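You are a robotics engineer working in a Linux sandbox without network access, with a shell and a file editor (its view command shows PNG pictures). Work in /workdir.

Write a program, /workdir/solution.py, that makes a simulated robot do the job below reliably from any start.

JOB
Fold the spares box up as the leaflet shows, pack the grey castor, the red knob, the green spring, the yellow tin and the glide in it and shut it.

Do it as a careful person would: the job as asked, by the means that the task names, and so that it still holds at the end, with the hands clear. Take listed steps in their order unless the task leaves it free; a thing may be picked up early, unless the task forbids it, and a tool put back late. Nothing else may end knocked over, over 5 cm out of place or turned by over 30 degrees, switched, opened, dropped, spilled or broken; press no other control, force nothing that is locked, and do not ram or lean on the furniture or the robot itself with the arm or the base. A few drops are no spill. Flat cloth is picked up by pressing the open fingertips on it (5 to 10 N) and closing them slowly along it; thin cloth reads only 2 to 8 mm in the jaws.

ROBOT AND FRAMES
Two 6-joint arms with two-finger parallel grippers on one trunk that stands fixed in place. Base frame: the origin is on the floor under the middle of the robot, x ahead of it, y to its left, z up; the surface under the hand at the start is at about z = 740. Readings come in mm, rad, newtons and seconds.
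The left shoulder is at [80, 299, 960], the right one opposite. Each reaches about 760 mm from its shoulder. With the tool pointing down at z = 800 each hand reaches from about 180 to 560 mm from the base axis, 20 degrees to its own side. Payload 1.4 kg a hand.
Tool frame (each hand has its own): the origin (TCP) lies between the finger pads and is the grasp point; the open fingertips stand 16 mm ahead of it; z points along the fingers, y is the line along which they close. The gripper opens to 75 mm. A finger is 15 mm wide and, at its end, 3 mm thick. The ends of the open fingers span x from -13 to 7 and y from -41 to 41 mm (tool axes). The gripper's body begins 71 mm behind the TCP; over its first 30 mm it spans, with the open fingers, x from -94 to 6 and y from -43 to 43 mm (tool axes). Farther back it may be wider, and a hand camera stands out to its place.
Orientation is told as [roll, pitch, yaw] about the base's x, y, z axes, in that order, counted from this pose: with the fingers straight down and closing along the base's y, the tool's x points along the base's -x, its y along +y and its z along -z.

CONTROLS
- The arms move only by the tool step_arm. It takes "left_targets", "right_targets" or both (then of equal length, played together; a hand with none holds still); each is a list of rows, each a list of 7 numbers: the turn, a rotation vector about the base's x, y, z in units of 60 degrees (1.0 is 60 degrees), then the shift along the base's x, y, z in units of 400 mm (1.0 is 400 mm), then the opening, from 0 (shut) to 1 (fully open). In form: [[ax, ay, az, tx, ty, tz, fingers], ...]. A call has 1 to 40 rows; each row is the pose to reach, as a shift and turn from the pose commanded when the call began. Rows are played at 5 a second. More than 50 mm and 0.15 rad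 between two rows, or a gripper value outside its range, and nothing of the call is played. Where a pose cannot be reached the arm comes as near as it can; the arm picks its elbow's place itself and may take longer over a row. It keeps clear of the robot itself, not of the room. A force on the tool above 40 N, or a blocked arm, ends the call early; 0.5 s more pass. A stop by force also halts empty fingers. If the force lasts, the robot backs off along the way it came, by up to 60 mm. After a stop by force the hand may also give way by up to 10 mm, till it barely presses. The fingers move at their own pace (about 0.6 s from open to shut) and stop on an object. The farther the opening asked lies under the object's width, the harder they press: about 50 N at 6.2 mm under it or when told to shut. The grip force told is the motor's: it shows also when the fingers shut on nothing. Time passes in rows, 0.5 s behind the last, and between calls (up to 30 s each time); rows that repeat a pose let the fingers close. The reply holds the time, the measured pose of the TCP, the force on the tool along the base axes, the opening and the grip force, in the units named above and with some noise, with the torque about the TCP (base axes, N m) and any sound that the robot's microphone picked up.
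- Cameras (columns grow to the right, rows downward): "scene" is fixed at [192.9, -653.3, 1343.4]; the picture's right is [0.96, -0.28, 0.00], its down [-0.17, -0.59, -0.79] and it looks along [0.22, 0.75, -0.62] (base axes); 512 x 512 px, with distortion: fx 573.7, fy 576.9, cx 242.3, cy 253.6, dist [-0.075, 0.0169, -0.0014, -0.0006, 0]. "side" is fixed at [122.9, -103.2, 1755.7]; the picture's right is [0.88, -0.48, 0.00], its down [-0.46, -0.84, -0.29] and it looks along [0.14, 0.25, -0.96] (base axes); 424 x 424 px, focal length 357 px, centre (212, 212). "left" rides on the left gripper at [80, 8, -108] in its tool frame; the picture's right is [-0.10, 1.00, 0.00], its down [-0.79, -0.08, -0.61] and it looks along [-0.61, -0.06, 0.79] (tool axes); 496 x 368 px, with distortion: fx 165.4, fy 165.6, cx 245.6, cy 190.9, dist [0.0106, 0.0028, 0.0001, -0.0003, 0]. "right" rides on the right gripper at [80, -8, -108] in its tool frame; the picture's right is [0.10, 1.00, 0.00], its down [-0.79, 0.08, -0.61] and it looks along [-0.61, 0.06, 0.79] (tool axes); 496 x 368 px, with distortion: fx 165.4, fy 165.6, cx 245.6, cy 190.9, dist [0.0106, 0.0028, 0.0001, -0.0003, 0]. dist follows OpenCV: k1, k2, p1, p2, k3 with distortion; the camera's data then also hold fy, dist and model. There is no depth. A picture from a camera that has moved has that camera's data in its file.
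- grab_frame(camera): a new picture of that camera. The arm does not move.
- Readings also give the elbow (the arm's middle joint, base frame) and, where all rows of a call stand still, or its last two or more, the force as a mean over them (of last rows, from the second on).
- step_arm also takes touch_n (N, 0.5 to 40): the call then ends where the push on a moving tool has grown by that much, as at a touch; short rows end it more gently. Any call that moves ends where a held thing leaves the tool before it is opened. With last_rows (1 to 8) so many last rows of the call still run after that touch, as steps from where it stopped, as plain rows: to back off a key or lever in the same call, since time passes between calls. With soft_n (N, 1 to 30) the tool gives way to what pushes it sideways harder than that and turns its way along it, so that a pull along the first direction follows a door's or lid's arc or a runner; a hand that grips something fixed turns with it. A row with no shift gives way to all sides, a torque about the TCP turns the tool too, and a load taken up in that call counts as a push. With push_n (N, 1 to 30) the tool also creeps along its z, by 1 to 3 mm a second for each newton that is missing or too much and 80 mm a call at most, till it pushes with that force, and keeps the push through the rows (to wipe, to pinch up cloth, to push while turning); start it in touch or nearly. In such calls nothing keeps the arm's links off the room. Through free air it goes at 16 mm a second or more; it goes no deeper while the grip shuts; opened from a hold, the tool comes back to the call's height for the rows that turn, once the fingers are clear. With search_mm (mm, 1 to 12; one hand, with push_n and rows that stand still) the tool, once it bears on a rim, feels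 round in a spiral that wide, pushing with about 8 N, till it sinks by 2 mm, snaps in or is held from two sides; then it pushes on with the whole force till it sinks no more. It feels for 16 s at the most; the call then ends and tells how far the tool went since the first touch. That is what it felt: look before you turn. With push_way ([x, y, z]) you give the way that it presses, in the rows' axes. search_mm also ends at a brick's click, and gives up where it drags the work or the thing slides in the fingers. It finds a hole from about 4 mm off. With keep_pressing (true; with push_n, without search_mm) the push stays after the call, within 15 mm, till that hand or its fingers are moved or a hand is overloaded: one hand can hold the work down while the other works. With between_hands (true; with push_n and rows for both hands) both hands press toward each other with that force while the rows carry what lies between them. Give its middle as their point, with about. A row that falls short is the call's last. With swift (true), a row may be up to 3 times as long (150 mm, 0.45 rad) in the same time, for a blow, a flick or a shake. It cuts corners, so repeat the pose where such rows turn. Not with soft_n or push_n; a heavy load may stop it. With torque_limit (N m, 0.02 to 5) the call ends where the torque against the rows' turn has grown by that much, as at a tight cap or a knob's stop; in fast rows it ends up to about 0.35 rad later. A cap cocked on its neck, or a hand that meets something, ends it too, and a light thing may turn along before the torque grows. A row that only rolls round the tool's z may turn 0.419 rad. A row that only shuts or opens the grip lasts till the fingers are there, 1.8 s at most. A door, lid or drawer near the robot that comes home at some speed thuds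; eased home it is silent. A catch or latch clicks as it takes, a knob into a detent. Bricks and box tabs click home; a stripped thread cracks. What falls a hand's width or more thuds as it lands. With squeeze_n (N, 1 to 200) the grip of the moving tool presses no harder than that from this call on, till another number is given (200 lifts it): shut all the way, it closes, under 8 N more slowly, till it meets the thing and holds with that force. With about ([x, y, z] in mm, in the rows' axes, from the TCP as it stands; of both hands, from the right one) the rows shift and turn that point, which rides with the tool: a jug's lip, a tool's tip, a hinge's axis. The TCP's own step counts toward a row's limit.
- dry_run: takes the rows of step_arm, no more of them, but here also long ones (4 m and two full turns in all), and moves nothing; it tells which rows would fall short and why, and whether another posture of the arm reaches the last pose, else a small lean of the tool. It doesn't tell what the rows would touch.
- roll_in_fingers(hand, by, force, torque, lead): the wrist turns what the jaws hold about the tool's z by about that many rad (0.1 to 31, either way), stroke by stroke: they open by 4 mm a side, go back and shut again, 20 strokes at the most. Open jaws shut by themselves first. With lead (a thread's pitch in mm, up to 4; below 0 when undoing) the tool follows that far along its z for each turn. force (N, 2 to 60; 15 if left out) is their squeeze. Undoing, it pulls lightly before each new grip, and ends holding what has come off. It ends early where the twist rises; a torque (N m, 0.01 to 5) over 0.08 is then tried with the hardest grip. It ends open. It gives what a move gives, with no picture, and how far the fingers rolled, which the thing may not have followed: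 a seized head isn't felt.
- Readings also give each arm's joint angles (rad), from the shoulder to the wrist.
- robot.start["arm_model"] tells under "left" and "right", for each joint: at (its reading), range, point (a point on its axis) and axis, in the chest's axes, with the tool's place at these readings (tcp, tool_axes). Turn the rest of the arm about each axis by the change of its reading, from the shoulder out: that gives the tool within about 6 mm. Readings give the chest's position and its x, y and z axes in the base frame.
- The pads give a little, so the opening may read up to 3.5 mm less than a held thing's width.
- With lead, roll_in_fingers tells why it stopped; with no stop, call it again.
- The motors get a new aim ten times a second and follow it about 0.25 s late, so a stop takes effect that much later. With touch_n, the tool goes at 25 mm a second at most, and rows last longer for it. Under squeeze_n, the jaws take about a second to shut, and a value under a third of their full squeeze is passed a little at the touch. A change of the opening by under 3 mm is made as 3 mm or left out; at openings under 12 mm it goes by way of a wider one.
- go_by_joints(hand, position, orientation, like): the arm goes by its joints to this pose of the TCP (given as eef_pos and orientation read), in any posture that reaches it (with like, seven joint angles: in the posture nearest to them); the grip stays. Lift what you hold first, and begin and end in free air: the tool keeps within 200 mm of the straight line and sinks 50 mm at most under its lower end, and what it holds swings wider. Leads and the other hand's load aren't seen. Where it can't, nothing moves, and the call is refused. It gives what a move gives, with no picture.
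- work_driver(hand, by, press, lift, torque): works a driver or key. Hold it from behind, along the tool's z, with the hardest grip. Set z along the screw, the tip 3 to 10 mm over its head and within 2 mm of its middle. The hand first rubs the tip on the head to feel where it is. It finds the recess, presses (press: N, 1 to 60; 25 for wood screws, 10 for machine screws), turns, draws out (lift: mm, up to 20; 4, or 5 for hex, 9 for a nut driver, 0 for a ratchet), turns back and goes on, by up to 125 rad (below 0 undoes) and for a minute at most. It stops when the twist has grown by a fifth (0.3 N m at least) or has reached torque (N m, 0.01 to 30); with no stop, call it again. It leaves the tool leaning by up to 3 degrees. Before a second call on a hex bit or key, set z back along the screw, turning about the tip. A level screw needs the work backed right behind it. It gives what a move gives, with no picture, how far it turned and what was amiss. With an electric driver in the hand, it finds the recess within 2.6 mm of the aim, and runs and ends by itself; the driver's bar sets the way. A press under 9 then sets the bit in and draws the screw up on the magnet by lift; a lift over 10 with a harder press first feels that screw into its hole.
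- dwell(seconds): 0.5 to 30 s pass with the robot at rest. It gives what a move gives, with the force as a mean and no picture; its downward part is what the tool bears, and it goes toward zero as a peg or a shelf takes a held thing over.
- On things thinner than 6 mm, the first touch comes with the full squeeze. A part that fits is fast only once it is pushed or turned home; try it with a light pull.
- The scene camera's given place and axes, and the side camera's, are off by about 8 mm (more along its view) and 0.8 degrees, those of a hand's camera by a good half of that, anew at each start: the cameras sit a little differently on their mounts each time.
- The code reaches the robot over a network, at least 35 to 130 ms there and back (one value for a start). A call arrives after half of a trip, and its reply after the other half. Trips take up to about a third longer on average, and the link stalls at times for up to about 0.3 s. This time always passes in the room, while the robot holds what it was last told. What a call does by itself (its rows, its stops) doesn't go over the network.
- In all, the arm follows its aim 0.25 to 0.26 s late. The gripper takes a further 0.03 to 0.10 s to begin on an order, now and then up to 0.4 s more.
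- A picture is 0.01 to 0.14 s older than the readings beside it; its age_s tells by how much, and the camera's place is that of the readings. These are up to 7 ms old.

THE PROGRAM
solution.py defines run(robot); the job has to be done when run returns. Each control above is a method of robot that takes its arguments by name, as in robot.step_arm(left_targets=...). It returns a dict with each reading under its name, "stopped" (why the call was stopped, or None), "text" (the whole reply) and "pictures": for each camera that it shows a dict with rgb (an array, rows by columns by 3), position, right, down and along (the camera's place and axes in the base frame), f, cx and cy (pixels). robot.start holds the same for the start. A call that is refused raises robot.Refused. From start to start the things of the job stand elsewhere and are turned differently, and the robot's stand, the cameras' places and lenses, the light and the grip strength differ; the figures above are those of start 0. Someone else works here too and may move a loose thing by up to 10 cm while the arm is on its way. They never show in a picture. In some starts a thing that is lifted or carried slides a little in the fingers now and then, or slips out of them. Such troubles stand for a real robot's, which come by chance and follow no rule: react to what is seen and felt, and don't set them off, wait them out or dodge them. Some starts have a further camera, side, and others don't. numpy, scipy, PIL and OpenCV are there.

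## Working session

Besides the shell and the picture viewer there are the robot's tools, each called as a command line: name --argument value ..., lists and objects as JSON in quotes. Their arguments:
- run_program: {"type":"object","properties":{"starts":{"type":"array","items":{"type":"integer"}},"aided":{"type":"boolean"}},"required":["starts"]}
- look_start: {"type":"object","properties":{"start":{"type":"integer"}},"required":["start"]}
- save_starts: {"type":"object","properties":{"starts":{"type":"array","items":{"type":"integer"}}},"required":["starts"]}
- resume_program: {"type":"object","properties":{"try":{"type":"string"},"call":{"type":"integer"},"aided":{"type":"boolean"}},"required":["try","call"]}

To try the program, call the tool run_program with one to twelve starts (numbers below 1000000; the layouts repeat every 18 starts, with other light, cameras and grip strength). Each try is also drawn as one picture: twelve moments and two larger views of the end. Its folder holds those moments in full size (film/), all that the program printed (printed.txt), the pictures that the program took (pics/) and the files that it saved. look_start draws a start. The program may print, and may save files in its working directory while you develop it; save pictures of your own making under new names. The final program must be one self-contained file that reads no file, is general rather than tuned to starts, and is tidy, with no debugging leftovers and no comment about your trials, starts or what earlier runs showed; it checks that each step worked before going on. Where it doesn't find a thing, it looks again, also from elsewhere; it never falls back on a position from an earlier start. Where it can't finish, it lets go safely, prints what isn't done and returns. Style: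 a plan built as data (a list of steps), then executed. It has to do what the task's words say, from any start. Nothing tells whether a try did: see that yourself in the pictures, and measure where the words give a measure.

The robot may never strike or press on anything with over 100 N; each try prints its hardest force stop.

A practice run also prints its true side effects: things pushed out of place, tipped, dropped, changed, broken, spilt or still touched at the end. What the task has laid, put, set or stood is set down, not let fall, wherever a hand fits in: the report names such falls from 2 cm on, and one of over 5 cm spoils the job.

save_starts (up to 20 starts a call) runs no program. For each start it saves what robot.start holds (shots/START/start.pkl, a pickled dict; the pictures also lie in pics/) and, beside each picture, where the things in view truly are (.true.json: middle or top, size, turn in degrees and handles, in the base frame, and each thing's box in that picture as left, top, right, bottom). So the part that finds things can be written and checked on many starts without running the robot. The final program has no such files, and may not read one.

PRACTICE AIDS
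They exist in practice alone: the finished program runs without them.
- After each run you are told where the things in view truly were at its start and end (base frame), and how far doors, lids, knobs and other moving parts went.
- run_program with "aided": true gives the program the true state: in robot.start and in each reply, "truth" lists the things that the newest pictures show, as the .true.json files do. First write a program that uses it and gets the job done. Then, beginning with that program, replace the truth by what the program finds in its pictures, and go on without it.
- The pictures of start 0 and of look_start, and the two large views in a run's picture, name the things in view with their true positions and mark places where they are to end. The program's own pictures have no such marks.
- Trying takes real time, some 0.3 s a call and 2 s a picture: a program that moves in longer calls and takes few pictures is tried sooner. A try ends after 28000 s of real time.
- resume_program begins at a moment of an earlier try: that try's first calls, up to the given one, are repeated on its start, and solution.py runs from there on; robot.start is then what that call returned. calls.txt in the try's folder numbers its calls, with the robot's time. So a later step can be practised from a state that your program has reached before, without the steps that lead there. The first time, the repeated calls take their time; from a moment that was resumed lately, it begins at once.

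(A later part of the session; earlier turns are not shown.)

```bash
cd /workdir; cat src/f_fold.py
```

```text
from e_move import *
# ---------------------------------------------------------------- folding

FLAT = panel_frames({})
AT_FRONT = (*FRONT, *FRONT_EARS, 'left tab', 'right tab', 'base')
OVERLAP = 12  # by which the fingertips reach past the edge of a panel that they push


def free_edge(name):
    """The middle and half the length of a panel's free edge, along its crease."""
    corners = apply(inverse(crease_frame(name)), vec(*PANELS[name].corners.T, 0))
    ends = corners[corners[:, 0] > PANELS[name].width - 0.5, 1]
    return ends.mean(), np.ptp(ends) / 2


def outward(angle):
    """Direction of a panel that is folded by this angle, and the normal of its outer face."""
    c, s = np.cos(rad(angle)), np.sin(rad(angle))
    return vec(c, 0, s), vec(s, 0, -c)


def overhang(R):
    """By how many degrees the fingers lean over an edge that they push towards -x."""
    return np.degrees(np.arctan((stands_out(R, [-1, 0, 0], 25) - stands_out(R, [-1, 0, 0], 5)) / 21))


class Folder(Mover):
    """The strokes that fold the card."""

    def hinge(self, name):
        return self.belief.box() @ FLAT[name] @ crease_frame(name)

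    def cracking(self, name):
        """One open finger pins the card beside a crease; the other grips the flap's edge and tips it up."""
        width, (middle, half) = PANELS[name].width, free_edge(name)
        span, lying = OPEN - 5, self.lying()

        def moves(arm, options):
            along, flip, lean, most = options.T
            F = self.hinge(name)

            def move(tilt, opening, height=0, down=0, inward=0, lift=0, **more):
                at = vec(np.where(lean * flip < 0, 5, -7) * (lean != 0), -flip * opening / 2, TIP[2])
                R = spin(1, -rad(tilt)) @ spin(0, rad(lean)) @ hand(-90 * flip)
                return Move(F @ place(R, vec(width - span, along, HALF + height), at), opening,
                            times(F[:3, :3], vec(-inward, 0, -down)), F[:3, 1] * -lift * opening, at,
                            touches=lying, **more)

            press = arm.firmest(move(0, OPEN).pose, move(0, OPEN).at)
            cost = abs(along - middle) / 100 + abs(lean) / 20 + (19 - press) / 3 + (47 - most) / 25
            tips = [move(most * u, span, 0, press - k, 4 + 4 * k, 4 * k, grip=22)
                    for u, k in zip(np.linspace(0.06, 1, 10), np.minimum(1, np.arange(1, 11) / 4))]
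            return [move(-3, OPEN, 50, cost=cost), move(-3, OPEN, 14, step=12), move(-3, OPEN, 0, step=3), move(-3, OPEN, 0, 8, lift=-3),
                    move(-3, OPEN, 0, press, lift=-3), move(-3, span, 0, press, 4, -3, grip=22, pause=5), *tips,
                    move(most, OPEN, 0, press - 4), move(0, OPEN), move(0, OPEN, 60)]

        if name == 'inner':
            return Stroke(grid(range(-24, 25, 12), (-1, 1), range(-24, 25, 8), [47]), moves)
        return Stroke(grid(middle + np.linspace(-1, 1, 5) * (half - 12), (-1, 1), range(-24, 25, 8), (27, 37, 47)), moves)

    def crack(self, name):
        arm, moves, _ = self.begin(self.cracking(name))
        for retry in range(3):
            outwards = rigid(p=2.5 * retry * self.hinge(name)[:3, 0])
            *land, press, grip = [replace(m, pose=outwards @ m.pose, torque=m.torque * (1 + 2 * retry)) for m in moves[1:6]]
            self.follow(arm, land)
            self.play()
            self.note('touch', arm)
            self.follow(arm, [press, grip])
            self.play(squeeze_n=12)
            self.note('gripped', arm)
            if arm.width > 53 or retry == 2:
                break
            self.follow(arm, [replace(press, pause=2), land[1]])
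        self.follow(arm, moves[6:-1])
        self.play()
        self.follow(arm, moves[-1:])
        self.play(squeeze_n=UNLIMITED)
        self.end(None)

    def pushing(self, root, name, folds, R, along, yields, overlap, share=0.85):
        """The shut fingers bear on a panel's edge or outer face while the crease `yields` gives way."""
        F, frames = self.hinge(root), panel_frames(self.belief.folds() | folds)
        to_root = inverse(frames[PANELS[root].parent] @ crease_frame(root))
        panel, crease = (to_root @ frames[n] @ crease_frame(n) for n in (name, yields))
        angle = (np.degrees(np.arctan2(panel[2, 0], panel[0, 0])) + 90) % 360 - 90
        edge = apply(panel, [PANELS[name].width, 0, -HALF])
        way, normal = outward(np.maximum(angle, 90 + np.degrees(np.arcsin(R[..., 0, 2]))))
        tip = edge - (min(overlap, edge[2] + 1) if angle < 90 else overlap) * way + stands_out(R, -normal)[..., None] * normal + vec(0, along, 0)
        lever = edge - overlap * outward(angle)[0] * (angle > 85) - crease[:3, 3]
        slope = (np.degrees(np.arctan2(lever[2], lever[0])) + 90) % 360 - 90
        radial, across = outward(slope)
        need = share * crease_moment(yields, folds[yields] + 3, self.belief.folds()[yields]) / np.linalg.norm(lever)
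        slant = np.clip(90 + overhang(R) - slope - 22, 0, 62)
        force = -need * (across + np.tan(rad(slant))[..., None] * radial)
        return Move(F @ place(R, tip), 0, times(F[:3, :3], force), folds=folds, touches=(name,), step=12)

    def folding_over(self, name, angle):
        """A raised flap is pushed over until it nearly lies on its neighbour, so that it springs back upright."""
        middle, half = free_edge(name)

        def moves(arm, options):
            along, R = options.T[0], hand(*options.T[1:])
            rest, away = max(self.belief.folds()[name], 6), self.hinge(name)[:3, 0]
            path = [self.pushing(name, name, {name: a}, R, along, name, OVERLAP) for a in np.linspace(rest, angle, 9)]
            cost = abs(along - middle) / 150 + (np.maximum(overhang(R) + 12, 0) / 16) ** 2 + np.hypot(*options.T[2:]) / 80
            return [clear(path[0], 9 * away + 65 * UP, cost=cost), clear(path[0], 9 * away + 8 * UP, step=20),
                    clear(path[0], 9 * away, step=4), *path]

        options = grid(middle + np.linspace(-1, 1, 5) * (half - 12), range(-90, 91, 30), (-24, -12, 0, 12), (-20, 0, 20))
        return Stroke(options[overhang(hand(*options.T[1:])) < 24], moves)

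    def drive(self, arm, holder, path, angles, lead=15):
        """Push along a path of moves no faster than the card follows; returns the angle that was reached."""
        tips, forces = np.array([apply(move.pose, move.at) for move in path]), np.array([move.force for move in path])
        sizes = np.linalg.norm(forces, axis=1)
        reached, goal, share, stuck, pull = angles[0], 0, 1.0, 0, np.zeros(3)
        self.follow(arm, [replace(path[0], force=forces[0] / 2, step=3, pause=1)], holder)
        for tried in range(int(np.ptp(angles) / 8) + 6):
            self.play()
            here = apply(arm.pose(), arm.at)
            now = np.argmin(np.linalg.norm(tips - here, axis=1) + 99 * (abs(angles - reached) > 60))
            gained, reached, stray = angles[now] - reached, angles[now], here - tips[now]
            self.note(f'   {reached:.0f} s{share:.1f} {np.round(apply(inverse(self.belief.box()), tips[now]))}', arm)
            stuck = (stuck + 1) * (gained < 2 and tried > 0)
            if reached > angles[-1] - 2 or stuck > 3:
                break
            if tried:
                share = np.clip(share + np.interp(gained / lead, [0.1, 0.6, 1, 1.5, 2.5], [0.3, 0, 0, -0.3, -0.55]), 0.4, 2.2)
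            if 60 < reached < 100 and gained > lead / 2:
                share = min(share, 0.8)
            if reached > 80:
                pull = capped(pull - 0.5 * arm.force_for(stray), 3.5)
            else:
                pull = min(share - 1, 1) * 2.5 * UP * (share > 1)
            goal, soon = max(goal, np.argmin(abs(angles - reached - lead))), min(now + 4, len(path) - 1)
            ahead = tips[goal] + stray * np.interp(reached, [65, 90], [0.8, 0]) - here
            force, soft = share * sizes[goal] / sizes[soon] * forces[soon] + pull, arm.softness(arm.plan, arm.at)
            scale = min(1, 26 / np.linalg.norm(force + np.linalg.solve(soft, ahead)), 90 / np.linalg.norm(ahead + soft @ force))
            pose = place(path[goal].pose[:3, :3], here + scale * ahead, arm.at)
            self.follow(arm, [replace(path[goal], pose=pose, force=scale * force, step=8)], holder)
        self.play()
        self.note('*driven', arm)
        return reached

    def holding_for(self, name):
        """Where to hold the card while this flap is folded over."""
        def beside(work):
            return apply(crease_frame(name), [-90, work[0], 0])[:2]

        if name.endswith('side'):
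            return self.holding(np.array([-55, -25, 5]) * PANELS[name].way[0], (-62, -30, 0, 30, 62), beside)
        if name == 'flap':
            return self.holding((-60, -30, 0, 30, 60), (160, 175, 190), beside)
        return self.holding(np.array([-60, -30, 0]) * PANELS[name].way[0], (142, 170, 200, 230, 260), beside)

    def slip_under(self, arm, move, away):
        """Feel for the table beside a flap's edge, and skim over it to this move's pose; returns how much higher that is."""
        self.follow(arm, [replace(clear(move, 7 * away), force=-3 * UP, step=4, pause=1)])
        self.play()
        self.note('landed', arm)
        skim = (1.5 - arm.lag()[2]) * UP
        self.follow(arm, [clear(move, 7 * away + skim), replace(clear(move, skim), force=-3.5 * away, step=3, pause=1)])
        self.play()
        self.note('#skimmed', arm)
        return max(skim[2], 0)

    def fold_over(self, name, angle):
        arm, moves, holder = self.begin(self.folding_over(name, angle), self.holding_for(name))
        local, away = inverse(self.hinge(name)) @ moves[0].pose, self.hinge(name)[:3, 0]
        rest = max(self.belief.folds()[name], 6)

        def at(a, overlap=OVERLAP + 4 * (rest > 40), share=1.0):
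            share *= np.interp(a, [50, 100, 130, 145], [1, 0.55, 0.55, 1 if name in SIDES else 0.55])
            return self.pushing(name, name, {name: a}, local[:3, :3], apply(local, TIP)[1], name, overlap, share)

        self.follow(arm, moves[:3], holder)
        if rest < 30:
            low, width = max(rest - 6, 6), PANELS[name].width
            overlap = width * np.sin(rad(low)) + 1
            angles = np.arange(low + np.degrees(self.slip_under(arm, at(low, overlap), away) / width), 70, 1.0)
            reached = self.drive(arm, holder, [at(a, overlap) for a in angles], angles)
            rest = max(rest, rest_after(reached))
            self.follow(arm, [at((rest + reached) / 2, overlap, 0.3), clear(at(rest, overlap), 7 * away),
                              clear(at(rest), 7 * away, step=4)], holder)
        angles = np.arange(rest, angle + 1, 1.0)
        reached = self.drive(arm, holder, [at(a) for a in angles], angles)
        back = np.linspace(reached, rest_after(reached) - 8, 4)[1:]
        self.follow(arm, [*[at(a, share=u) for a, u in zip(back, (0.4, 0.15, 0))], clear(at(back[-1]), 8 * away + 45 * UP)], holder)
        self.play()
        self.end(holder)
        self.belief.expect_folds({name: rest_after(reached + 2)}, 6)

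    def turning_ear(self, name, angle):
        """The ear is pinched from above and rolled round its upright crease, nearly on to the side wall."""
        s, t = PANELS[PANELS[name].parent].way[0], PANELS[name].way[1]

        def moves(arm, options):
            depth, flip, tilt, lean = options.T
            box, rest, back = self.belief.box(), self.belief.folds()[name], rest_after(angle)

            def move(a, opening=3, height=0, load=0.0, **more):
                yaw = rad(90 * t + s * t * a)
                point = vec(96.6 * s + 41 * np.cos(yaw), 73.3 * t + 41 * np.sin(yaw), WALL - depth + height)
                force = load / 2 / 41 * s * t * vec(-np.sin(yaw), np.cos(yaw), 0)
                return Move(box @ place(spin(2, yaw) @ hand(flip, tilt, lean), point), opening, box[:3, :3] @ force,
                            load / 2 * s * t * UP, folds={name: a}, touches=(name,), grip=3 * (opening == 3), **more)

            cost = (20 - depth) / 30 + abs(tilt) / 100 + abs(lean) / 20
            return [move(rest, 40, 50, cost=cost), move(rest, 36, step=12), move(rest, pause=4),
                    *[move(a, load=crease_moment(name, a, rest)) for a in np.linspace(rest, angle, 9)[1:]],
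                    move(angle, load=crease_moment(name, angle, rest), pause=6),
                    move((angle + back) / 2, load=60), move(back), move(back, 22, pause=2), move(back, 22, 50)]

        return Stroke(grid((14, 20), (0, 180), (-24, -12, 0, 12), (-9, 0, 9)), moves)

    def holding_anywhere(self):
        return self.holding((-50, 0, 50), (-165, -105, -40, 0, 40, 105, 165), lambda work: (0, 0))

    def turn_ear(self, name, angle):
        arm, moves, holder = self.begin(self.turning_ear(name, angle), self.holding_anywhere())
        for part in (moves[:3], moves[3:-4]):
            self.follow(arm, part)
            self.play()
            self.note('ear', arm)
            if arm.width < 1.0:
                raise Trouble(f'the {name} is not in the fingers')
        behind = np.degrees(rotvec(arm.plan[:3, :3] @ arm.pose()[:3, :3].T)[2]) * np.sign(moves[-5].torque[2])
        self.follow(arm, moves[-4:])
        self.play()
        self.end(holder, 7)
        self.belief.expect_folds({name: rest_after(angle - 2 - max(behind, 0))}, 3)

    def straddle(self, options, inner, opening, height, down=0, outside=3, **more):
        """One finger outside the standing front wall and the other on the inner wall, which is folded this far."""
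        along, flip, lean = options.T
        R = spin(0, rad(lean)) @ hand(90 * flip)
        pose = self.hinge('front') @ place(R, vec(outside - opening / 2, along, height + stands_out(R, -UP, 4)))
        return Move(pose, opening, -down * UP, folds=dict(zip(FRONT, (90, 90, inner))), touches=AT_FRONT, **{'step': 12} | more)

    def rolling_front(self):
        """One finger raises the front and rolls the inner wall over; then both squeeze the double wall at its foot."""
        span = 52

        def moves(arm, options):
            along, flip, lean = options.T
            away, R = self.hinge('front')[:3, 0], spin(0, rad(lean)) @ hand(90 * flip)
            front, top, inner = rest = [max(self.belief.folds()[name], 0) for name in FRONT]
            straddle, cost = functools.partial(self.straddle, options), abs(along) / 100 + abs(lean) / 25

            def lift(angles, yields='front', overlap=16, share=0.85):
                move = self.pushing('front', 'inner', dict(zip(FRONT, angles)), R, along, yields, overlap, share)
                return replace(move, pose=rigid(p=away * span / 2) @ move.pose, opening=span, touches=AT_FRONT,
                               at=vec(0, flip * span / 2, TIP[2]), step=16)

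            def unhook(angle):
                move = self.pushing('front', 'front', {'front': angle}, R, along, 'front', 14)
                return replace(move, pose=rigid(p=-away * OPEN / 2) @ move.pose, opening=OPEN, touches=AT_FRONT,
                               at=vec(0, -flip * OPEN / 2, TIP[2]))

            squeeze = [straddle(70, 28, 8), straddle(80, 19, 10), straddle(90, 10, 14, grip=10, pause=4),
                       straddle(90, 26, 8, pause=2), straddle(90, 26, 85)]
            if self.rolled():
                return [straddle(90, 40, 100, outside=12, cost=cost), straddle(90, 40, 30, outside=12), *squeeze]
            roll = [straddle(25, span, 38, 7, outside=10, pause=1), straddle(35, 44, 27, 6), straddle(50, 39, 17, 7),
                    straddle(60, 37, 5, 8, pause=1), *squeeze]
            if front > 35 and inner > 48:  # the inner wall lies hooked over the ears
                return [clear(unhook(front), 12 * away + 70 * UP, cost=cost), clear(unhook(front), 12 * away),
                        *map(unhook, np.linspace(front, 90, 4)), straddle(25, OPEN, 42), *roll]
            first = lift(rest)
            path = [clear(first, 12 * away + 70 * UP, cost=cost), clear(first, 12 * away + 8 * UP, step=20),
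                    clear(first, 12 * away, step=4), replace(first, step=4)]
            if front < 15:
                front, low = 22, lift((22, top, inner), overlap=8)
                path += [*[lift((a, top + 7, inner + 6), overlap=8) for a in (8, 18, 30, 42, 54)],
                         lift((36, top + 3, inner + 3), overlap=8, share=0.3), clear(low, 5 * away),
                         clear(lift((22, top, inner)), 5 * away, step=4)]
            return [*path, *[lift((a, top + 7, inner + 6)) for a in np.linspace(front + 8, 90, 6)],
                    *[lift((90, a, max(15, inner)), 'top') for a in (30, 45, 60) if a > top + 7],
                    straddle(0, span, 62, 4, outside=10, pause=1), *roll]

        return Stroke(grid((-20, 0, 20), (-1, 1), range(-24, 25, 8)), moves)

    def rolled(self):
        folds = self.belief.folds()
        return folds['front'] > 75 and folds['top'] + folds['inner'] > 150

    def holding_base(self):
        """A hold on the base that stays well clear of the back ears, which a touch would leave standing out."""
        return self.holding((-50, -25, 0, 25, 50), (35, 55), lambda work: (0, 0), folds=dict.fromkeys(BACK_EARS, 108))

    def sink(self, arm, holder, above, move):
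        """Go down to a pose against the spring of the card, in line; if stuck, try again from above and harder."""
        pull = np.zeros(3)
        for harder in (0, 4, 8):
            pull = capped(pull + 0.6 * arm.force_for(arm.lag() * [1, 1, 0]) * [1, 1, 0], 6)
            self.follow(arm, [replace(above, force=above.force + pull), replace(move, force=move.force + pull - harder * UP)], holder)
            self.play()
            self.note('*sunk', arm)
            if arm.lag()[2] > -8:
                return
        raise Trouble('the fingers do not get down beside the front wall')

    def roll_front(self):
        rolled = self.rolled()
        arm, moves, holder = self.begin(self.rolling_front(), self.holding_base())
        self.follow(arm, moves[:2 if rolled else -9], holder)
        self.play()
        self.note('*over', arm)
        if not rolled:
            self.sink(arm, holder, *moves[-10:-8])
            self.follow(arm, moves[-8:-6], holder)
            self.play()
            self.sink(arm, holder, *moves[-7:-5])
        self.follow(arm, moves[-5:-3], holder)
        for height in (0, 3, 3, 7):
            if caught := self.squeeze_front(arm, replace(moves[-3], pose=shift(0, 0, height) @ moves[-3].pose)):
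                break
            self.follow(arm, [replace(moves[-4], pause=2), clear(moves[-4], 14 * UP, pause=2)])
        self.follow(arm, moves[-2:-1], holder)
        self.play()
        self.follow(arm, moves[-1:], holder)
        self.play(squeeze_n=UNLIMITED)
        self.end(holder)
        self.belief.expect_folds(dict.fromkeys(FRONT, 90), 2)
        return caught

    def squeeze_front(self, arm, move):
        """Squeeze the double wall, pull it down and ease off; it widens if its tabs have found their slots."""
        self.follow(arm, [move])
        self.play(squeeze_n=UNLIMITED)
        self.note('*rolled', arm)
        tight = arm.width
        arm.go(shift(0, 0, -8) @ arm.plan, -11 * UP)
        for squeeze in (12, 7, 4, 2):
            arm.wait(2)
            self.play(squeeze_n=squeeze)
        self.note('*eased', arm)
        return self.clicks > 0 or 0.35 < arm.width - tight < 3

    def press_top(self, x, y):
        """Press on the box from above at this place."""
        arm, moves, _ = self.begin(self.holding([x], [y], None, on_wall=True))
        self.follow(arm, moves)
        arm.wait(3)
        self.play()
        self.note('*pressed', arm)
        arm.rise(40)
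        self.play()
        self.end(None)
```

```bash
cd /workdir; cat src/g_lid.py src/h_job.py
```

```text
from f_fold import *
# ---------------------------------------------------------------- the lid

SPAN = 72  # opening with which one finger bears on the lid and the other reaches behind the back wall


class Lidder(Folder):
    def lifting_lid(self):
        """A wing is pinched and led up, so that the lid no longer lies on the table."""
        def moves(arm, options):
            number, along, flip, lean, slip = options.T
            s, folds, box = 1 - 2 * number, self.belief.folds(), self.belief.box()

            def move(back, lid, opening=3, height=0, up=0, **more):
                bent = {'back': back, 'lid': lid}
                frames = panel_frames(folds | bent)
                pose = box @ self.pinch(WINGS, (number, s * along, flip, s * (lean - slip * (back + lid))), 26 + height, bent)
                return Move(pose, opening, up * (box @ frames['lid'])[:3, 2], folds=bent, touches=WINGS,
                            grip=3 * (opening == 3), **more)

            rest = rest_after(52)
            return [move(0, 0, 34, 50, cost=abs(lean + 30) / 40 + slip), move(0, 0, 34, step=12), move(0, 0, pause=3),
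                    move(14, 8, up=2), move(33, 11, up=2.5), move(52, 12, up=2.5, pause=8),
                    move(rest, 1), move(rest, 1, 30, pause=2), move(rest, 1, 30, 50)]

        return Stroke(grid((0, 1), (190, 205, 220), (-1, 1), (-40, -30, -20, -10), (0, 0.25, 0.5)), moves)

    def tray_hold(self):
        return self.holding((-50, -25, 0, 25, 50), (-30, -10, 15), lambda work: (0, 15), leans=(0, 28, 38))

    def lift_lid(self):
        arm, moves, holder = self.begin(self.lifting_lid(), self.tray_hold())
        self.follow(arm, moves[1:3], holder)
        self.play(squeeze_n=10)
        self.note('wing', arm)
        self.follow(arm, moves[3:6], holder)
        self.play()
        self.note('*lifted', arm)
        self.follow(arm, moves[6:-1], holder)
        self.play()
        self.follow(arm, moves[-1:], holder)
        self.play(squeeze_n=UNLIMITED)
        self.end(holder)
        self.belief.expect_folds({'back': rest_after(52), 'lid': 1}, 5)

    def on_lid(self, R, along, back, lid, deepest=80, share=1.0, span=0):
        """The foremost finger bears on the lid from behind, the nearer its crease the farther it has come over."""
        overlap = np.interp(back + lid, [70, 115], [28, deepest])
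        move = self.pushing('back', 'lid', {'back': back, 'lid': lid}, R, along, 'back' if back < 89 else 'lid', overlap, share)
        behind = np.sign(move.pose[..., :3, 1] @ self.hinge('back')[:3, 0]) * span / 2
        return replace(move, pose=move.pose @ shift(0, behind, 0), opening=span, at=vec(0, -behind, TIP[2]),
                       touches=('back', 'lid', 'flap'), step=20)

    def swinging_lid(self, last, deepest, span=0):
        """The lid is pushed until the back wall stands, and on until the lid's crease is at `last`."""
        folds = self.belief.folds()
        start, upright = np.array([folds['back'], folds['lid']]), np.array([90, min(last, 22 + folds['lid'])])
        path = [*np.linspace(start, upright, 7), *np.linspace(upright, (90, last), 3)[1:]]

        def moves(arm, options):
            along, R = options.T[0], hand(*options.T[1:])
            away, pushes = self.hinge('back')[:3, 0], [self.on_lid(R, along, *angles, deepest, span=span) for angles in path]
            cost = abs(along) / 100 + abs(options.T[3]) / 80 + (overhang(R) + 25) ** 2 / 2000
            return [clear(pushes[0], 40 * away + 55 * UP, cost=cost), clear(pushes[0], 34 * away, step=15),
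                    replace(pushes[0], step=5), *pushes[1:]]

        if span:
            return Stroke(grid((-30, 0, 30), (-90, 90), [-42], (-20, -10, 0, 10, 20)), moves)
        options = grid((-30, 0, 30), range(-90, 91, 30), (-42, -30, -18), (-20, 0, 20))
        return Stroke(options[overhang(hand(*options.T[1:])) < 5], moves)

    def raise_back(self):
        arm, moves, holder = self.begin(self.swinging_lid(22, 28), self.tray_hold())
        self.follow(arm, moves[1:], holder)
        arm.wait(8)
        self.play()
        self.note('*back up', arm)
        self.follow(arm, [replace(move, force=move.force * u) for move, u in zip(moves[-3:4:-1], (0.6, 0.3, 0, 0))], holder)
        arm.go(rigid(p=20 * self.hinge('back')[:3, 0] + 60 * UP) @ arm.plan)
        self.play()
        self.end(holder)
        self.belief.expect_folds({'back': 44, 'lid': 6}, 6)

    def tucking(self, lid):
        """The fingertips fold the flap under the lid, which stands at this angle, and lead it down into the box."""
        rest, reach = min(self.belief.folds()['flap'], 60), 28

        def moves(arm, options):
            along, R, box = options.T[0], hand(*options.T[1:]), self.belief.box()

            def move(lid, flap, more=(0, 0, 0)):
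                folds = {'back': 90, 'lid': lid, 'flap': flap}
                F, hinge = (panel_frames(folds)[name] @ crease_frame(name) for name in ('flap', 'lid'))
                point, inward = apply(F, [reach, 0, -HALF]), F[:3, 2]
                tip = point + vec(along, 0, 0) - stands_out(R, inward)[..., None] * inward
                way = hinge[:3, 3] - point  # a push straight at the lid's crease leaves the lid where it is
                force = way * (0.3 + 0.35 * crease_moment('flap', flap, rest) / reach) / (way @ inward) + more
                return Move(box @ place(R, tip), 0, box[:3, :3] @ force, folds=folds, touches=('flap', 'lid'), step=7)

            def beside(move, y, z, **more):
                return clear(move, box[:3, :3] @ [0, y, z], step=16, **more)

            first, last = move(lid, rest), move(76, 114, (0, 1, -2))
            return [beside(first, -34, 28, cost=abs(along) / 60 + abs(options.T[2]) / 60), beside(first, -10, 20), first,
                    *[move(lid, flap) for flap in (80, 100, 114, 114, 114)], move(69, 114, (0, 1, -2)), last,
                    beside(last, -26, 14), beside(last, -45, 50)]

        return Stroke(grid((-30, 0, 30), range(-135, 181, 45), (-15, 0, 15), (32, 42)), moves)

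    def steer(self, paths, extra):
        """Play the arms' moves one by one; a hand that has stayed behind adds to its `extra` push.

        The first hand's rear finger keeps the box from sliding away under the push of the second hand.
        """
        for moves in zip(*paths.values()):
            ways = [move.force / (np.linalg.norm(move.force) + 1e-6) for move in moves]
            first, *rest = [replace(move, force=capped(move.force + extra[arm] * way, 19)) for arm, move, way in zip(paths, moves, ways)]
            brace = sum(move.force for move in rest) * np.array([-0.8, -0.8, 0])
            lever = times(first.pose[:3, :3], first.at * [0, -2, 0])
            for arm, move in zip(paths, [replace(first, force=first.force + brace, torque=np.cross(lever, brace)), *rest]):
                self.follow(arm, [move])
            self.play()
            for arm, move, way in zip(paths, moves, ways):
                extra[arm] += 0.7 * max(way @ arm.lag() - 1.5, 0) / max(way @ arm.softness(arm.plan, arm.at) @ way, 0.8)
                self.note('#' * (arm is list(paths)[0]) + f'steer {[round(v) for k, v in move.folds.items() if k in ("lid", "flap")]}', arm)

    def lid_under(self, arm, move):
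        """The angle of the lid, told by how far the finger on it is from where this move has it."""
        hinge = self.belief.box() @ panel_frames(move.folds)['lid'] @ crease_frame('lid')
        here, there = (apply(inverse(hinge) @ pose, move.at) for pose in (arm.pose(), move.pose))
        return move.folds['lid'] + np.degrees((here[2] - there[2]) / there[0])

    def flap_is_in(self, arm, lid):
        """Look whether the flap of the nearly shut lid is behind the front wall, or sticks out over it."""
        self.belief.expect_folds({'lid': lid, 'flap': 58}, 4)
        for pose in self.telling_views(arm, ['flap'])[:1]:
            self.travel(arm, pose, 0).wait(2)
            self.play()
        return self.likeliest([self.picture(arm)], [{'flap': 180 - lid}])['flap'] > 60

    def wall_hold(self):
        return self.holding((-40, 0, 40), (-71,), lambda work: (0, -71), on_wall=True, leans=(32, 42))

    def lid_swing(self):
        """The swing that begins the shutting; a lid that is bent already is pushed near its crease, or its wings catch."""
        rest = self.belief.folds()['lid']
        return self.swinging_lid(max(38, rest + 8), 80 if rest < 25 else 120, SPAN)

    def shut_lid(self):
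        """One hand brings the lid down while the other tucks its flap in behind the front wall."""
        arm, moves, tucker = self.begin(self.lid_swing(), self.wall_hold())
        local = inverse(self.hinge('back')) @ moves[0].pose
        near, hold, half, down, low, shut = (
            self.on_lid(spin(1, rad(min(56 - lid, 0))) @ local[:3, :3], apply(local, TIP)[1], 90, lid, 93 - 0.2 * lid, share, SPAN)
            for lid, share in ((50, 0.5), (58, 0.5), (69, 1.2), (76, 1.2), (82, 1.2), (92, 1.6)))
        self.follow(arm, moves[1:], tucker)
        self.play()
        self.end(tucker, 0)
        self.belief.expect_folds(moves[-1].folds, 4)
        option = self.chosen(self.tucking(60), arms=[tucker])[1]
        for _ in range(3):
            extra = {arm: 0.0, tucker: 0.0}
            self.travel(tucker, self.tucking(60).moves(tucker, option)[0].pose)
            self.play()
            self.steer({arm: [near, hold, hold]}, extra)
            _, above, *tuck, off, away = self.tucking(self.lid_under(arm, hold) + 2).moves(tucker, option)
            self.follow(tucker, [above])
            self.steer({arm: [hold] * (len(tuck) - 2) + [half, down], tucker: tuck}, extra)
            self.follow(tucker, [off, away])
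            self.steer({arm: [low, low]}, extra)
            lid = self.lid_under(arm, low)
            if self.flap_is_in(tucker, lid) and lid > 76:
                break
        self.steer({arm: [shut] * 3}, extra)
        arm.rise(70)
        self.play()
        self.end(None)
        self.belief.expect_folds({'back': 88, 'lid': 92, 'flap': 85}, 3)
from g_lid import *
# ---------------------------------------------------------------- the job


def guesses(angles):
    return [dict(zip(angles, row)) for row in grid(*angles.values())]


class Job(Lidder):
    """The steps of the plan. Each does the next thing that its goal still needs and says whether the goal is met."""

    doubts = in_the_way = ()
    surveyed = False

    def angle(self, name):
        return self.belief.folds()[name]

    def short_of(self, names, least):
        return sorted((name for name in names if self.angle(name) < least), key=lambda name: self.angle(name) < 7)

    def check(self):
        self.inspect(self.doubts)

    def find_things(self):
        self.survey()
        self.surveyed = True
        return True

    def stand_up(self, names, over, least):
        """Fold flaps so far over that they spring back to at least this angle."""
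        def strokes(job, name):
            cost = job.choose(job.cracking(name))[0] if job.angle(name) < 7 else 0
            job.belief.expect_folds({name: max(job.angle(name), 14)}, 1)
            return cost if cost == np.inf else cost / 2 + job.choose(job.folding_over(name, over), job.holding_for(name))[0]

        if self.short_of(names, least):
            name = self.pick(self.short_of(names, least), strokes, 2.9)
            rest, ears = self.angle(name), [ear for ear in EARS if PANELS[ear].parent == name]
            angle = min(max(over, rest + 78), 172)
            self.doubts = [guesses({name: np.arange(0, 42 if rest < 7 else rest_after(angle) + 9, 5)}),
                           *[guesses({ear: range(-45, 1, 5)}) for ear in ears]]
            if rest < 7:
                self.crack(name)
            else:
                self.fold_over(name, angle)
            self.check()
        return not self.short_of(names, least)

    def loosen_front(self):
        """Tip the front's free edge off the table while there is room for that."""
        self.make_room(lambda job: job.choose(job.cracking('inner'))[0], 1.5)
        self.doubts = [[{'top': a, 'inner': a * 0.6} for a in range(0, 20, 2)]]
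        self.crack('inner')
        self.check()
        return self.angle('top') + self.angle('inner') / 2 > 4

    def ear_turn(self, name):
        """The cost of turning an ear in, in one go or two, and how far to turn it first."""
        rest, hold = self.angle(name), self.holding_anywhere()
        best = self.choose(self.turning_ear(name, 162), hold)[0] - 0.5, 162
        for first in (90, 130, 55) if best[0] > 2.4 and rest < 15 else ():
            cost = self.choose(self.turning_ear(name, first), hold)[0]
            if cost < best[0]:
                self.belief.x[Belief.FOLDS[CREASES.index(name)]] = rest_after(first)
                best = min(best, (max(cost, self.choose(self.turning_ear(name, 162), hold)[0]), first))
                self.belief.x[Belief.FOLDS[CREASES.index(name)]] = rest
        return best

    def turn_ears_in(self, names):
        if self.short_of(names, 80):
            name = self.pick(self.short_of(names, 80), lambda job, name: job.ear_turn(name)[0], 2.9)
            self.doubts = [guesses({name: range(-45, 94, 8)})]
            self.turn_ear(name, self.ear_turn(name)[1])
        return not self.short_of(names, 80)

    def build_front(self):
        self.make_room(lambda job: job.choose(job.rolling_front(), job.holding_base())[0], 2.4)
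        self.doubts = [[dict(zip(FRONT, (front, *bends))) for front in range(0, 60, 8)
                        for bends in ((8, 5), (22, 8), (36, 14), (46, 32), (68, 32), (55, 64))]]
        if not self.rolled():
            self.clicks = 0
        if self.clicks or self.roll_front():
            for along in (0, -50, 50):
                self.press_top(along, -71)
                if self.clicks:
                    break
        self.check()
        return self.clicks > 0 and self.rolled()

    def lid_work(self):
        """The cost of the hardest stroke that is still to be made with the lid."""
        costs = []
        if self.angle('back') + self.angle('lid') < 14:
            costs.append(self.choose(self.lifting_lid(), self.tray_hold())[0])
            self.belief.expect_folds({'back': 20}, 1)
        if self.angle('back') < 35 and sum(costs) < np.inf:
            costs.append(self.choose(self.swinging_lid(22, 28), self.tray_hold())[0])
            self.belief.expect_folds({'back': 44, 'lid': 6}, 1)
        if sum(costs) < np.inf:
            costs.append(self.choose(self.lid_swing(), self.wall_hold())[0])
        return max(costs)

    def stand_back(self):
        if not self.turn_ears_in(self.in_the_way):
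            return False
        self.make_room(Job.lid_work, 3)
        before, self.doubts = self.angle('back'), [guesses({'back': range(0, 70, 5), 'lid': range(0, 43, 7)})]
        if before + self.angle('lid') < 14:
            self.lift_lid()
        elif before < 35:
            self.raise_back()
        self.check()
        if self.angle('back') < min(before + 8, 35):  # an ear that has swung out blocks the wall
            self.in_the_way = BACK_EARS
            self.belief.expect_folds(dict.fromkeys(BACK_EARS, 78), 1)
        return self.angle('back') > 35

    def put_in(self, name):
        self.doubts = ()
        if self.handled:
            self.find_again()
        if name not in self.packed:
            self.pack(name)
        return name in self.packed

    def close_up(self):
        self.doubts = [guesses({'back': range(0, 91, 10), 'lid': range(0, 61, 10), 'flap': (25, 55)})
                       + guesses({'back': [90], 'lid': (72, 79, 86), 'flap': [95]})]
        if self.angle('back') + self.angle('lid') < 160:
            self.make_room(Job.lid_work, 3.5)
            self.shut_lid()
            self.check()
        if self.angle('back') + self.angle('lid') > 160:
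            self.press_top(0, -45)
            self.check()
        return self.angle('back') + self.angle('lid') > 174

    def let_go(self):
        """Set down what is carried, take the hands off the work and draw them back."""
        for arm in self.arms:
            arm.rows = []
            if arm.load and arm.width > 4:
                self.travel(arm, shift(0, 0, 60) @ arm.load.pose).go(arm.load.pose, step=8).wait(2)
                self.play()
            arm.load, arm.bulk = None, 0.0
            arm.go(arm.pose()).wait(3, min(arm.width + 20, OPEN) if arm.width > 1 else 0)
        self.play(squeeze_n=UNLIMITED)
        for arm in 2 * sorted(self.arms, key=lambda arm: -arm.plan[2, 3]):
            try:
                self.back_off(arm)
            except Trouble as trouble:
                print(f'backing off: {trouble}')
        for arm in sorted(self.arms, key=lambda arm: arm.side * arm.plan[1, 3]):
            self.park(arm)

    def back_off(self, arm):
        """A short move, upwards if it can, that gains most room from the work and the other arm."""
        ways = grid((-30, 0, 30), (-30, 0, 30), (0, 20, 45))
        q = arm.joints(rigid(p=ways * np.linspace(0.25, 1, 4)[:, None, None]) @ arm.plan)
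        room = np.array([self.clearances(arm, each, arm.width) for each in q])
        cost = np.exp(-np.clip(room, -4, 3)).sum((0, 2)) + np.linalg.norm(ways - 20 * UP, axis=1) / 200
        arm.go(rigid(p=ways[cost.argmin()]) @ arm.plan, step=10)
        self.play()

    def recover(self):
        """After a trouble: hands off, and a fresh look at the box and the spares."""
        self.let_go()
        if self.surveyed:
            self.belief.loosen(6)
            self.check()
        if self.handled:
            self.find_again()

    def find_again(self):
        """Look for the spare that was last handled or missed."""
        lenses = self.views(self.FIRST_VIEWS)
        self.fit(lenses)
        self.seek([self.handled], lenses)
        if self.angle('front') > 80 and self.in_box(self.handled):
            self.packed.append(self.handled)
        self.handled = None


@dataclass
class Step:
    what: str
    action: callable
    arguments: tuple = ()
    tries: int = 5


PLAN = [Step('find the blank and the spares', Job.find_things),
        Step('fold the side walls up', Job.stand_up, (SIDES, 152, 84), 12),
        Step('lift the edge of the front', Job.loosen_front),
        Step('turn the four ears in', Job.turn_ears_in, (EARS,), 14),
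        Step('raise the front and roll the inner wall in till its tabs click', Job.build_front, tries=7),
        Step('fold the wings up', Job.stand_up, (WINGS, 168, 87), 12),
        Step('fold the flap up', Job.stand_up, (('flap',), 108, 48), 7),
        Step('raise the back wall', Job.stand_back, tries=10),
        *[Step(f'pack the {name}', Job.put_in, (name,), 7) for name in ('grey castor', 'red knob', 'green spring', 'yellow tin', 'glide')],
        Step('shut the lid', Job.close_up)]


def perform(job, step):
    """Work at a step until its goal is met; says whether it was."""
    for _ in range(step.tries):
        try:
            if step.action(job, *step.arguments):
                return True
        except Trouble as trouble:
            print(f'{step.what}: {trouble}')
            try:
                job.recover()
            except Trouble as again:
                print(f'looking again: {again}')
    return False


def run(robot):
    job = Job(robot)
    for number, step in enumerate(PLAN):
        if not perform(job, step):
            print('Not done: ' + '; '.join(step.what for step in PLAN[number:]))
            break
    try:
        job.let_go()
    except Trouble as trouble:
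        print(f'drawing back: {trouble}')
```

```bash
cd /workdir; cat dev/harness.py; cat tmp/sol_dev.py; cat tmp/pic.py; cat tmp/offpack.py
```

```text
import sys; sys.path.insert(0,'/workdir/src')
import pickle,glob,time,os,traceback
from h_job import *
np.set_printoptions(precision=1,suppress=True,linewidth=160)
def draw(lens,frames,scale=2):
    im=cv2.resize(np.clip(lens.image[...,::-1],0,255).astype('u1'),None,fx=scale,fy=scale,interpolation=cv2.INTER_CUBIC)
    P=edge_points(frames);P=P[P[:,2]>20];P=P[cast(frames,P/P[:,2:])>P[:,2]-1]
    for u in (lens.pixels(P) if len(P) else []): cv2.circle(im,tuple(np.clip(np.round((u+.5)*scale-.5),-9999,9999).astype(int)),1,(255,0,0),-1)
    return im
SHORT=lambda k:k[11:].replace('left ','L').replace('right ','R').replace(' wall','').replace('wall ','').replace('lid ','').replace('front ear','fe').replace('back ear','be')
I=lambda v:np.round(v).astype(int)
yaw_of=lambda T:np.degrees(np.arctan2(T[1,0],T[0,0]))
class DevMixin:
    calls=0;truth={};verbose=True;now=0;echo=False;quiet=False;watch=None;seen={}
    def log(s,*a):
        if s.quiet: return
        t=' '.join(map(str,(s.calls,*a)))
        if s.echo: print(t)
        if s.echo!='only':
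            with open('log.txt','a') as f: f.write(t+'\n')
    def call(s,control,**kw):
        r=getattr(s.robot,control)(**kw);s.calls+=1
        if 'truth' in r and control=='grab_frame':
            s.truth=dict(s.truth,**{t['name']:t for t in r['truth']})
        if control!='grab_frame':
            s.truth={}
            extra=[l for l in r['text'].split('\n') if l and not l.startswith(('time_s','left_','right_','chest','left joints allow','right joints allow','stops so far'))]
            if extra or r['stopped']: s.log('!!',str(r['stopped'])[:90],*([str(extra)[:230]] if not r['stopped'] else [(a,I(r[a+'_force']),np.round(r[a+'_joint angles'],2).tolist()) for a in ('left','right') if a in r['stopped']]))
            s.now=r['time_s']
        return r
    def picture(s,arm):
        lens=super().picture(arm);lens.n=s.calls;return lens
    def adopt(s,lenses,share,belief,poses,least=0.45):
        x0=s.belief.x.copy();ok=super().adopt(lenses,share,belief,poses,least)
        for lens in lenses:
            V=inverse(lens.pose)@s.belief.box()
            cv2.imwrite(f'v{lens.n:03d}.jpg',draw(lens,{k:V@T for k,T in panel_frames(s.belief.folds()).items()}))
        s.log('  fit',ok,[l.n for l in lenses],'%.2f'%share,'d',(s.belief.x-x0)[:3]*[1,1,57.3]);return ok
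    def chosen(s,stroke,hold=None,arms=None):
        t=time.time();c,ch=s.choose(stroke,hold,arms)
        s.log('choose',stroke.moves.__qualname__.split('.')[1],round(c,2),*((ch[0].name,ch[1],ch[2]) if ch else ()),f'{time.time()-t:.1f}s')
        if ch is None: raise NoRoom('no room for the hands')
        return ch
    def plan_carry(s,name,*a):
        t=time.time();c=super().plan_carry(name,*a);s.log('plan_carry',name,c[0].name,c[1],len(c[2].options),f'{time.time()-t:.1f}s');return c
    def route(s,arm,goal,opening):
        t=time.time();r=super().route(arm,goal,opening);t=time.time()-t
        if t>2.5 or r is None or getattr(s,'routes',0): s.log('route',arm.name,r and [(len(l),*I(chain(arm.side,l[-1])[2][:3,3]).tolist()) for l in r],f'{t:.1f}s')
        return r
    def drive(s,*a,**k):
        n=s.calls;r=super().drive(*a,**k);s.log('  drive',round(a[3][0]),'->',round(r),'of',round(a[3][-1]),s.calls-n,'calls');return r
    def telling_views(s,arm,creases):
        t=time.time();r=super().telling_views(arm,creases);T=inverse(s.belief.box())@r[0];s.log('  view',arm.name,len(r),I(T[:3,3]),round(yaw_of(T@rigid(DOWN))),f'{time.time()-t:.1f}s');return r
    def effort(s,strokes,goal,without=()):
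        c=super().effort(strokes,goal,without);s.efforts.append('%.0f,%.0f,%.0f:%.1f%s'%(*goal*[1,1,57.3],c,'*'*len(without)));return c
    def make_room(s,strokes,easy):
        s.efforts=[];t=time.time()
        try: super().make_room(strokes,easy)
        finally: s.log('room',len(s.efforts),*(s.efforts if len(s.efforts)<7 else s.efforts[:3]+s.efforts[-3:]),f'{time.time()-t:.0f}s')
    def pick(s,names,strokes,easy):
        s.efforts=[];t=time.time();n=super().pick(names,strokes,easy);s.log('pick',n,*s.efforts[:4],f'{time.time()-t:.0f}s');return n
    def shift_box(s,way):
        s.log('shift',*[I(w*[1,1,57.3]) for w in way]);super().shift_box(way)
    def slide(s,way):
        s.log('slide');super().slide(way)
    def set_aside(s,name,*a):
        s.log('aside',name);super().set_aside(name,*a)
    def sight(s,arm,name):
        match=Spare.match;sc=[]
        def spy(sp,lens,*a,**k):
            r=match(sp,lens,*a,**k);sc.append('%.2f'%r[0]);cv2.imwrite(f's{lens.n:03d}.jpg',np.clip(lens.image[...,::-1],0,255).astype('u1'));return r
        Spare.match=spy
        try: d=super().sight(arm,name)
        finally: Spare.match=match;s.log('  score',*sc)
        s.log('  sight',name,'%.1f'%d,s.spare_error(name));return d
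    def spare_error(s,name):
        t=s.truth.get(name+' wheels' if 'castor' in name else name);b=s.truth.get('spares box');p=s.spares[name].pose
        if p is None: return 'none'
        o=f'{I(p[:2,3])}/{yaw_of(p):.0f}'
        if t: o+=f" true {I(t['centre'])}"
        if name in s.truth: o+=f"/{(s.truth[name]['yaw']+90):.0f} tilt {s.truth[name]['tilt']}"
        return o
    def inspect(s,guesses=()):
        try: return super().inspect(guesses)
        finally: s.log('B',s.believed());s.log('T',s.true('scene',*['side']*('side' in s.robot.start['pictures'])) if s.aided else '')
    def turn_ear(s,*a):
        super().turn_ear(*a);s.log('B',s.believed());s.log('T',s.true('scene',*['side']*('side' in s.robot.start['pictures']),'left','right') if s.aided else '')
    def check_load(s,arm,name):
        s.log('  load',arm.width);super().check_load(arm,name)
    @property
    def aided(s): return 'truth' in s.robot.start
    def true(s,*cams):
        for c in cams*s.aided: s.call('grab_frame',camera=c)
        T=dict(s.truth);b=T.get('spares box',{})
        for side in ('left','right'):
            e=T.get(f'spares box {side} front ear',T.get(f'spares box {side} back ear'))
            if b and e and f'spares box {side} side' not in T:
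                p=spin(2,-rad(b['yaw']))@(np.array(e['centre'])-b['centre'])
                if abs(e['now'])<5: T[f'spares box {side} side~']={'now':np.degrees(np.arctan2(p[2],abs(p[0])-96.6))}
        return ' '.join(map(str,[*I(b.get('centre',[0,0])[:2]),b.get('yaw'),*(['tilt',b['tilt']] if b.get('tilt') else []),*[f"{SHORT(k)}={t['now']:.0f}" for k,t in sorted(T.items()) if k.startswith('spares') and 'now' in t and abs(t['now'])>=.8]]))
    def believed(s):
        x=s.belief.x;return f'{x[0]:.0f} {x[1]:.0f} {np.degrees(x[2]):.1f} '+' '.join(sorted(f"{SHORT('spares box '+k)}={v:.0f}" for k,v in s.belief.folds().items() if abs(v)>1.8))
    def note(s,what,arm):
        B=s.belief.box()
        s.log(what,I(apply(inverse(B)@arm.pose(),arm.at)),'plan',I(apply(inverse(B)@arm.plan,arm.at)),'w%.1f'%arm.width,I(B[:3,:3].T@arm.push[:3]),'F',I(-B[:3,:3].T@arm.force),s.true(arm.name,'scene') if what[0]=='*' else s.true('scene') if what[0]=='#' else '')
    def save(s):
        d={k:v for k,v in s.__dict__.items() if k!='robot'};pickle.dump(d,open(f'state{s.calls}.pkl','wb'))
    @classmethod
    def resume(cls,robot,run,call):
        s=cls.__new__(cls);s.__dict__=pickle.load(open(glob.glob(f'/workdir/runs/{run}*/state{call}.pkl')[0],'rb'));s.robot=robot;return s
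    def work(s,first=None,last=99,tries=99,limit=999,stop=(0,1)):
        t0=time.time()
        for k in range(getattr(s,'step',0) if first is None else first,min(last+1,len(PLAN))):
            step=PLAN[k];s.step=k;s.save();s.log('=====',k,step.what,'t=%.0f'%s.now,'real=%.0f'%(time.time()-t0))
            for _ in range(min(tries,step.tries)):
                try:
                    if getattr(s,step.action.__name__)(*step.arguments): break
                except Exception as e:
                    s.log('TROUBLE' if isinstance(e,Trouble) else 'CRASH',str(e)[:70],[f'{x.name}:{x.lineno}' for x in traceback.extract_tb(e.__traceback__)][1:6])
                    try: s.recover()
                    except Exception as e: s.log('TROUBLE again',e,[f'{x.name}:{x.lineno}' for x in traceback.extract_tb(e.__traceback__)][1:6])
                if time.time()-t0>limit*60: break
            else:
                s.log('FAILED');print('failed at',k,step.what)
                if k in stop: break
            if time.time()-t0>limit*60: s.log('TIMEUP');print('time up at',k);break
            if k==0:
                for n in s.spares: s.log(n,s.spare_error(n))
        s.step=k+1;s.save();s.let_go();s.log('END','t=%.0f'%s.now,'real=%.0f'%(time.time()-t0),'cpu=%.0f'%time.process_time(),s.true('scene'))
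class Dev(DevMixin,Job): pass
class Fake:
    """offline robot: goes where it is told"""
    class Refused(Exception): pass
    def __init__(s):
        s.start={'pictures':pickle.load(open('/workdir/shots/0/start.pkl','rb'))['pictures']}
        for n,side in (('left',1),('right',-1)):
            s.start.update({n+'_orientation':[0,0,0],n+'_eef_pos':[300,320*side,946],n+'_force':[0,0,0],n+'_width':75})
class Trace:
    """plays a few moves at a time and logs both hands"""
    every=1;tracing=False;cam='scene'
    def follow(s,arm,moves,holder=None):
        if not s.tracing: return super().follow(arm,moves,holder)
        for k in range(0,len(moves),s.every):
            super().follow(arm,moves[k:k+s.every],holder);s.play(**getattr(s,'opts',{}))
            B=s.belief.box();tip=lambda a:apply(inverse(B)@a.pose(),a.at);bead=lambda a:apply(a.foot(a.calibration),arm_beads(a.side,a.bent_joints()+a.calibration[:6],a.width))
            m=moves[k:k+s.every][-1];o=s.other(arm)
            s.log([round(v) for v in m.folds.values()],I(tip(arm)),I(tip(arm)-apply(inverse(B)@arm.plan,arm.at)),'w%.0f'%arm.width,'F',I(-B[:3,:3].T@arm.force),I(B[:3,:3].T@arm.push[:3]),*(('H',I(tip(o)),I(-B[:3,:3].T@o.force),'g%.0f'%arm_gap(bead(arm),bead(o)[None])[0]) if o.push.any() else ()),s.true(s.cam if s.cam else arm.name).replace('.0',''))
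class TDev(Trace,Dev): pass
def brief(f):
    def g(robot):
        try: f(robot)
        except Exception as e:
            print('EXC',repr(e)[:200],[f'{x.name}:{x.lineno}' for x in traceback.extract_tb(e.__traceback__)][1:9])
    return g
import sys; sys.path.insert(0,'/workdir/dev')
from harness import *
@brief
def run(robot):
    if robot.start['time_s']>1:
        J=Dev.resume(robot,'067_start50',611);J.work(first=13,last=13,tries=1)
    else:
        Dev(robot).work(limit=62)
import sys;sys.path.insert(0,'/workdir/dev')
from harness import *
import json
from PIL import Image
def picture(run,call):
    d=glob.glob(f'/workdir/runs/{run}*')[0]
    grabs=[int(l.split()[0]) for l in open(d+'/calls.txt') if 'grab_frame' in l]
    fs=sorted(glob.glob(d+'/pics/*.png'),key=lambda f:int(os.path.basename(f).split('_')[0]));fs=[f for f in fs if not os.path.basename(f).startswith('000')]
    assert len(fs)==len(grabs),(len(fs),len(grabs))
    f=fs[grabs.index(call)];p=json.load(open(f[:-3]+'json'));p['rgb']=np.array(Image.open(f))[...,:3];p['cam']=f.split('_')[-1][:-4];return p
def state(run,call):
    d=glob.glob(f'/workdir/runs/{run}*')[0]
    ns=sorted(int(os.path.basename(f)[5:-4]) for f in glob.glob(d+'/state*.pkl'));n=max([k for k in ns if k<=call and k>0] or [ns[1]])
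    J=Dev.resume(None,run,n);J.echo='only';return J
def lens_of(J,run,call):
    p=picture(run,call);arm=[a for a in J.arms if a.name==p['cam']][0]
    lens=Lens(p,J.gains[arm],arm);arm.told=lens.pose@inverse(MOUNT[arm.name]);arm.push=np.zeros(6);lens.bent=arm.bent_joints();lens.pose=J.belief.camera(lens,J.belief.x)
    lens.hide(J.shapes(arm,arm.joints(arm.pose()),75)[0],RADII,SHELF);lens.n=call
    return lens
import sys; sys.path.insert(0,'/workdir/tmp')
from offall import *
FINAL={**dict.fromkeys(SIDES+EARS+FRONT,90),**dict.fromkeys(WINGS,96),'flap':50,'back':44,'lid':6}
def ready(i,box):
    J=O(Fake());J.world=W[i];J.quiet=True;J.survey();J.belief.expect_folds(FINAL,1);J.belief.x[:3]=[box[0],box[1],rad(box[2])];J.first_edge=200
    for n in J.near_card([J.belief.x[:3]]*2): J.spares[n].pose=shift(0,np.sign(J.spares[n].pose[1,3]-box[1])*90,0)@J.spares[n].pose
    J.quiet=False;return J
if __name__=='__main__':
  for i,box in ((0,(405,-15,7)),(2,(405,-55,0)),(3,(405,-15,14)),(5,(425,-15,-7))):
    J=ready(i,box)
    for st in PLAN[8:13]:
        n=st.arguments[0];t=time.time();print(n,I(J.spares[n].pose[:2,3]))
        try: J.put_in(*st.arguments)
        except Trouble as e: print('X',e)
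        T=inverse(J.belief.box())@J.spares[n].pose;print('   ->',I(T[:2,3]),round(yaw_of(T)),'%.1fs'%(time.time()-t))
```

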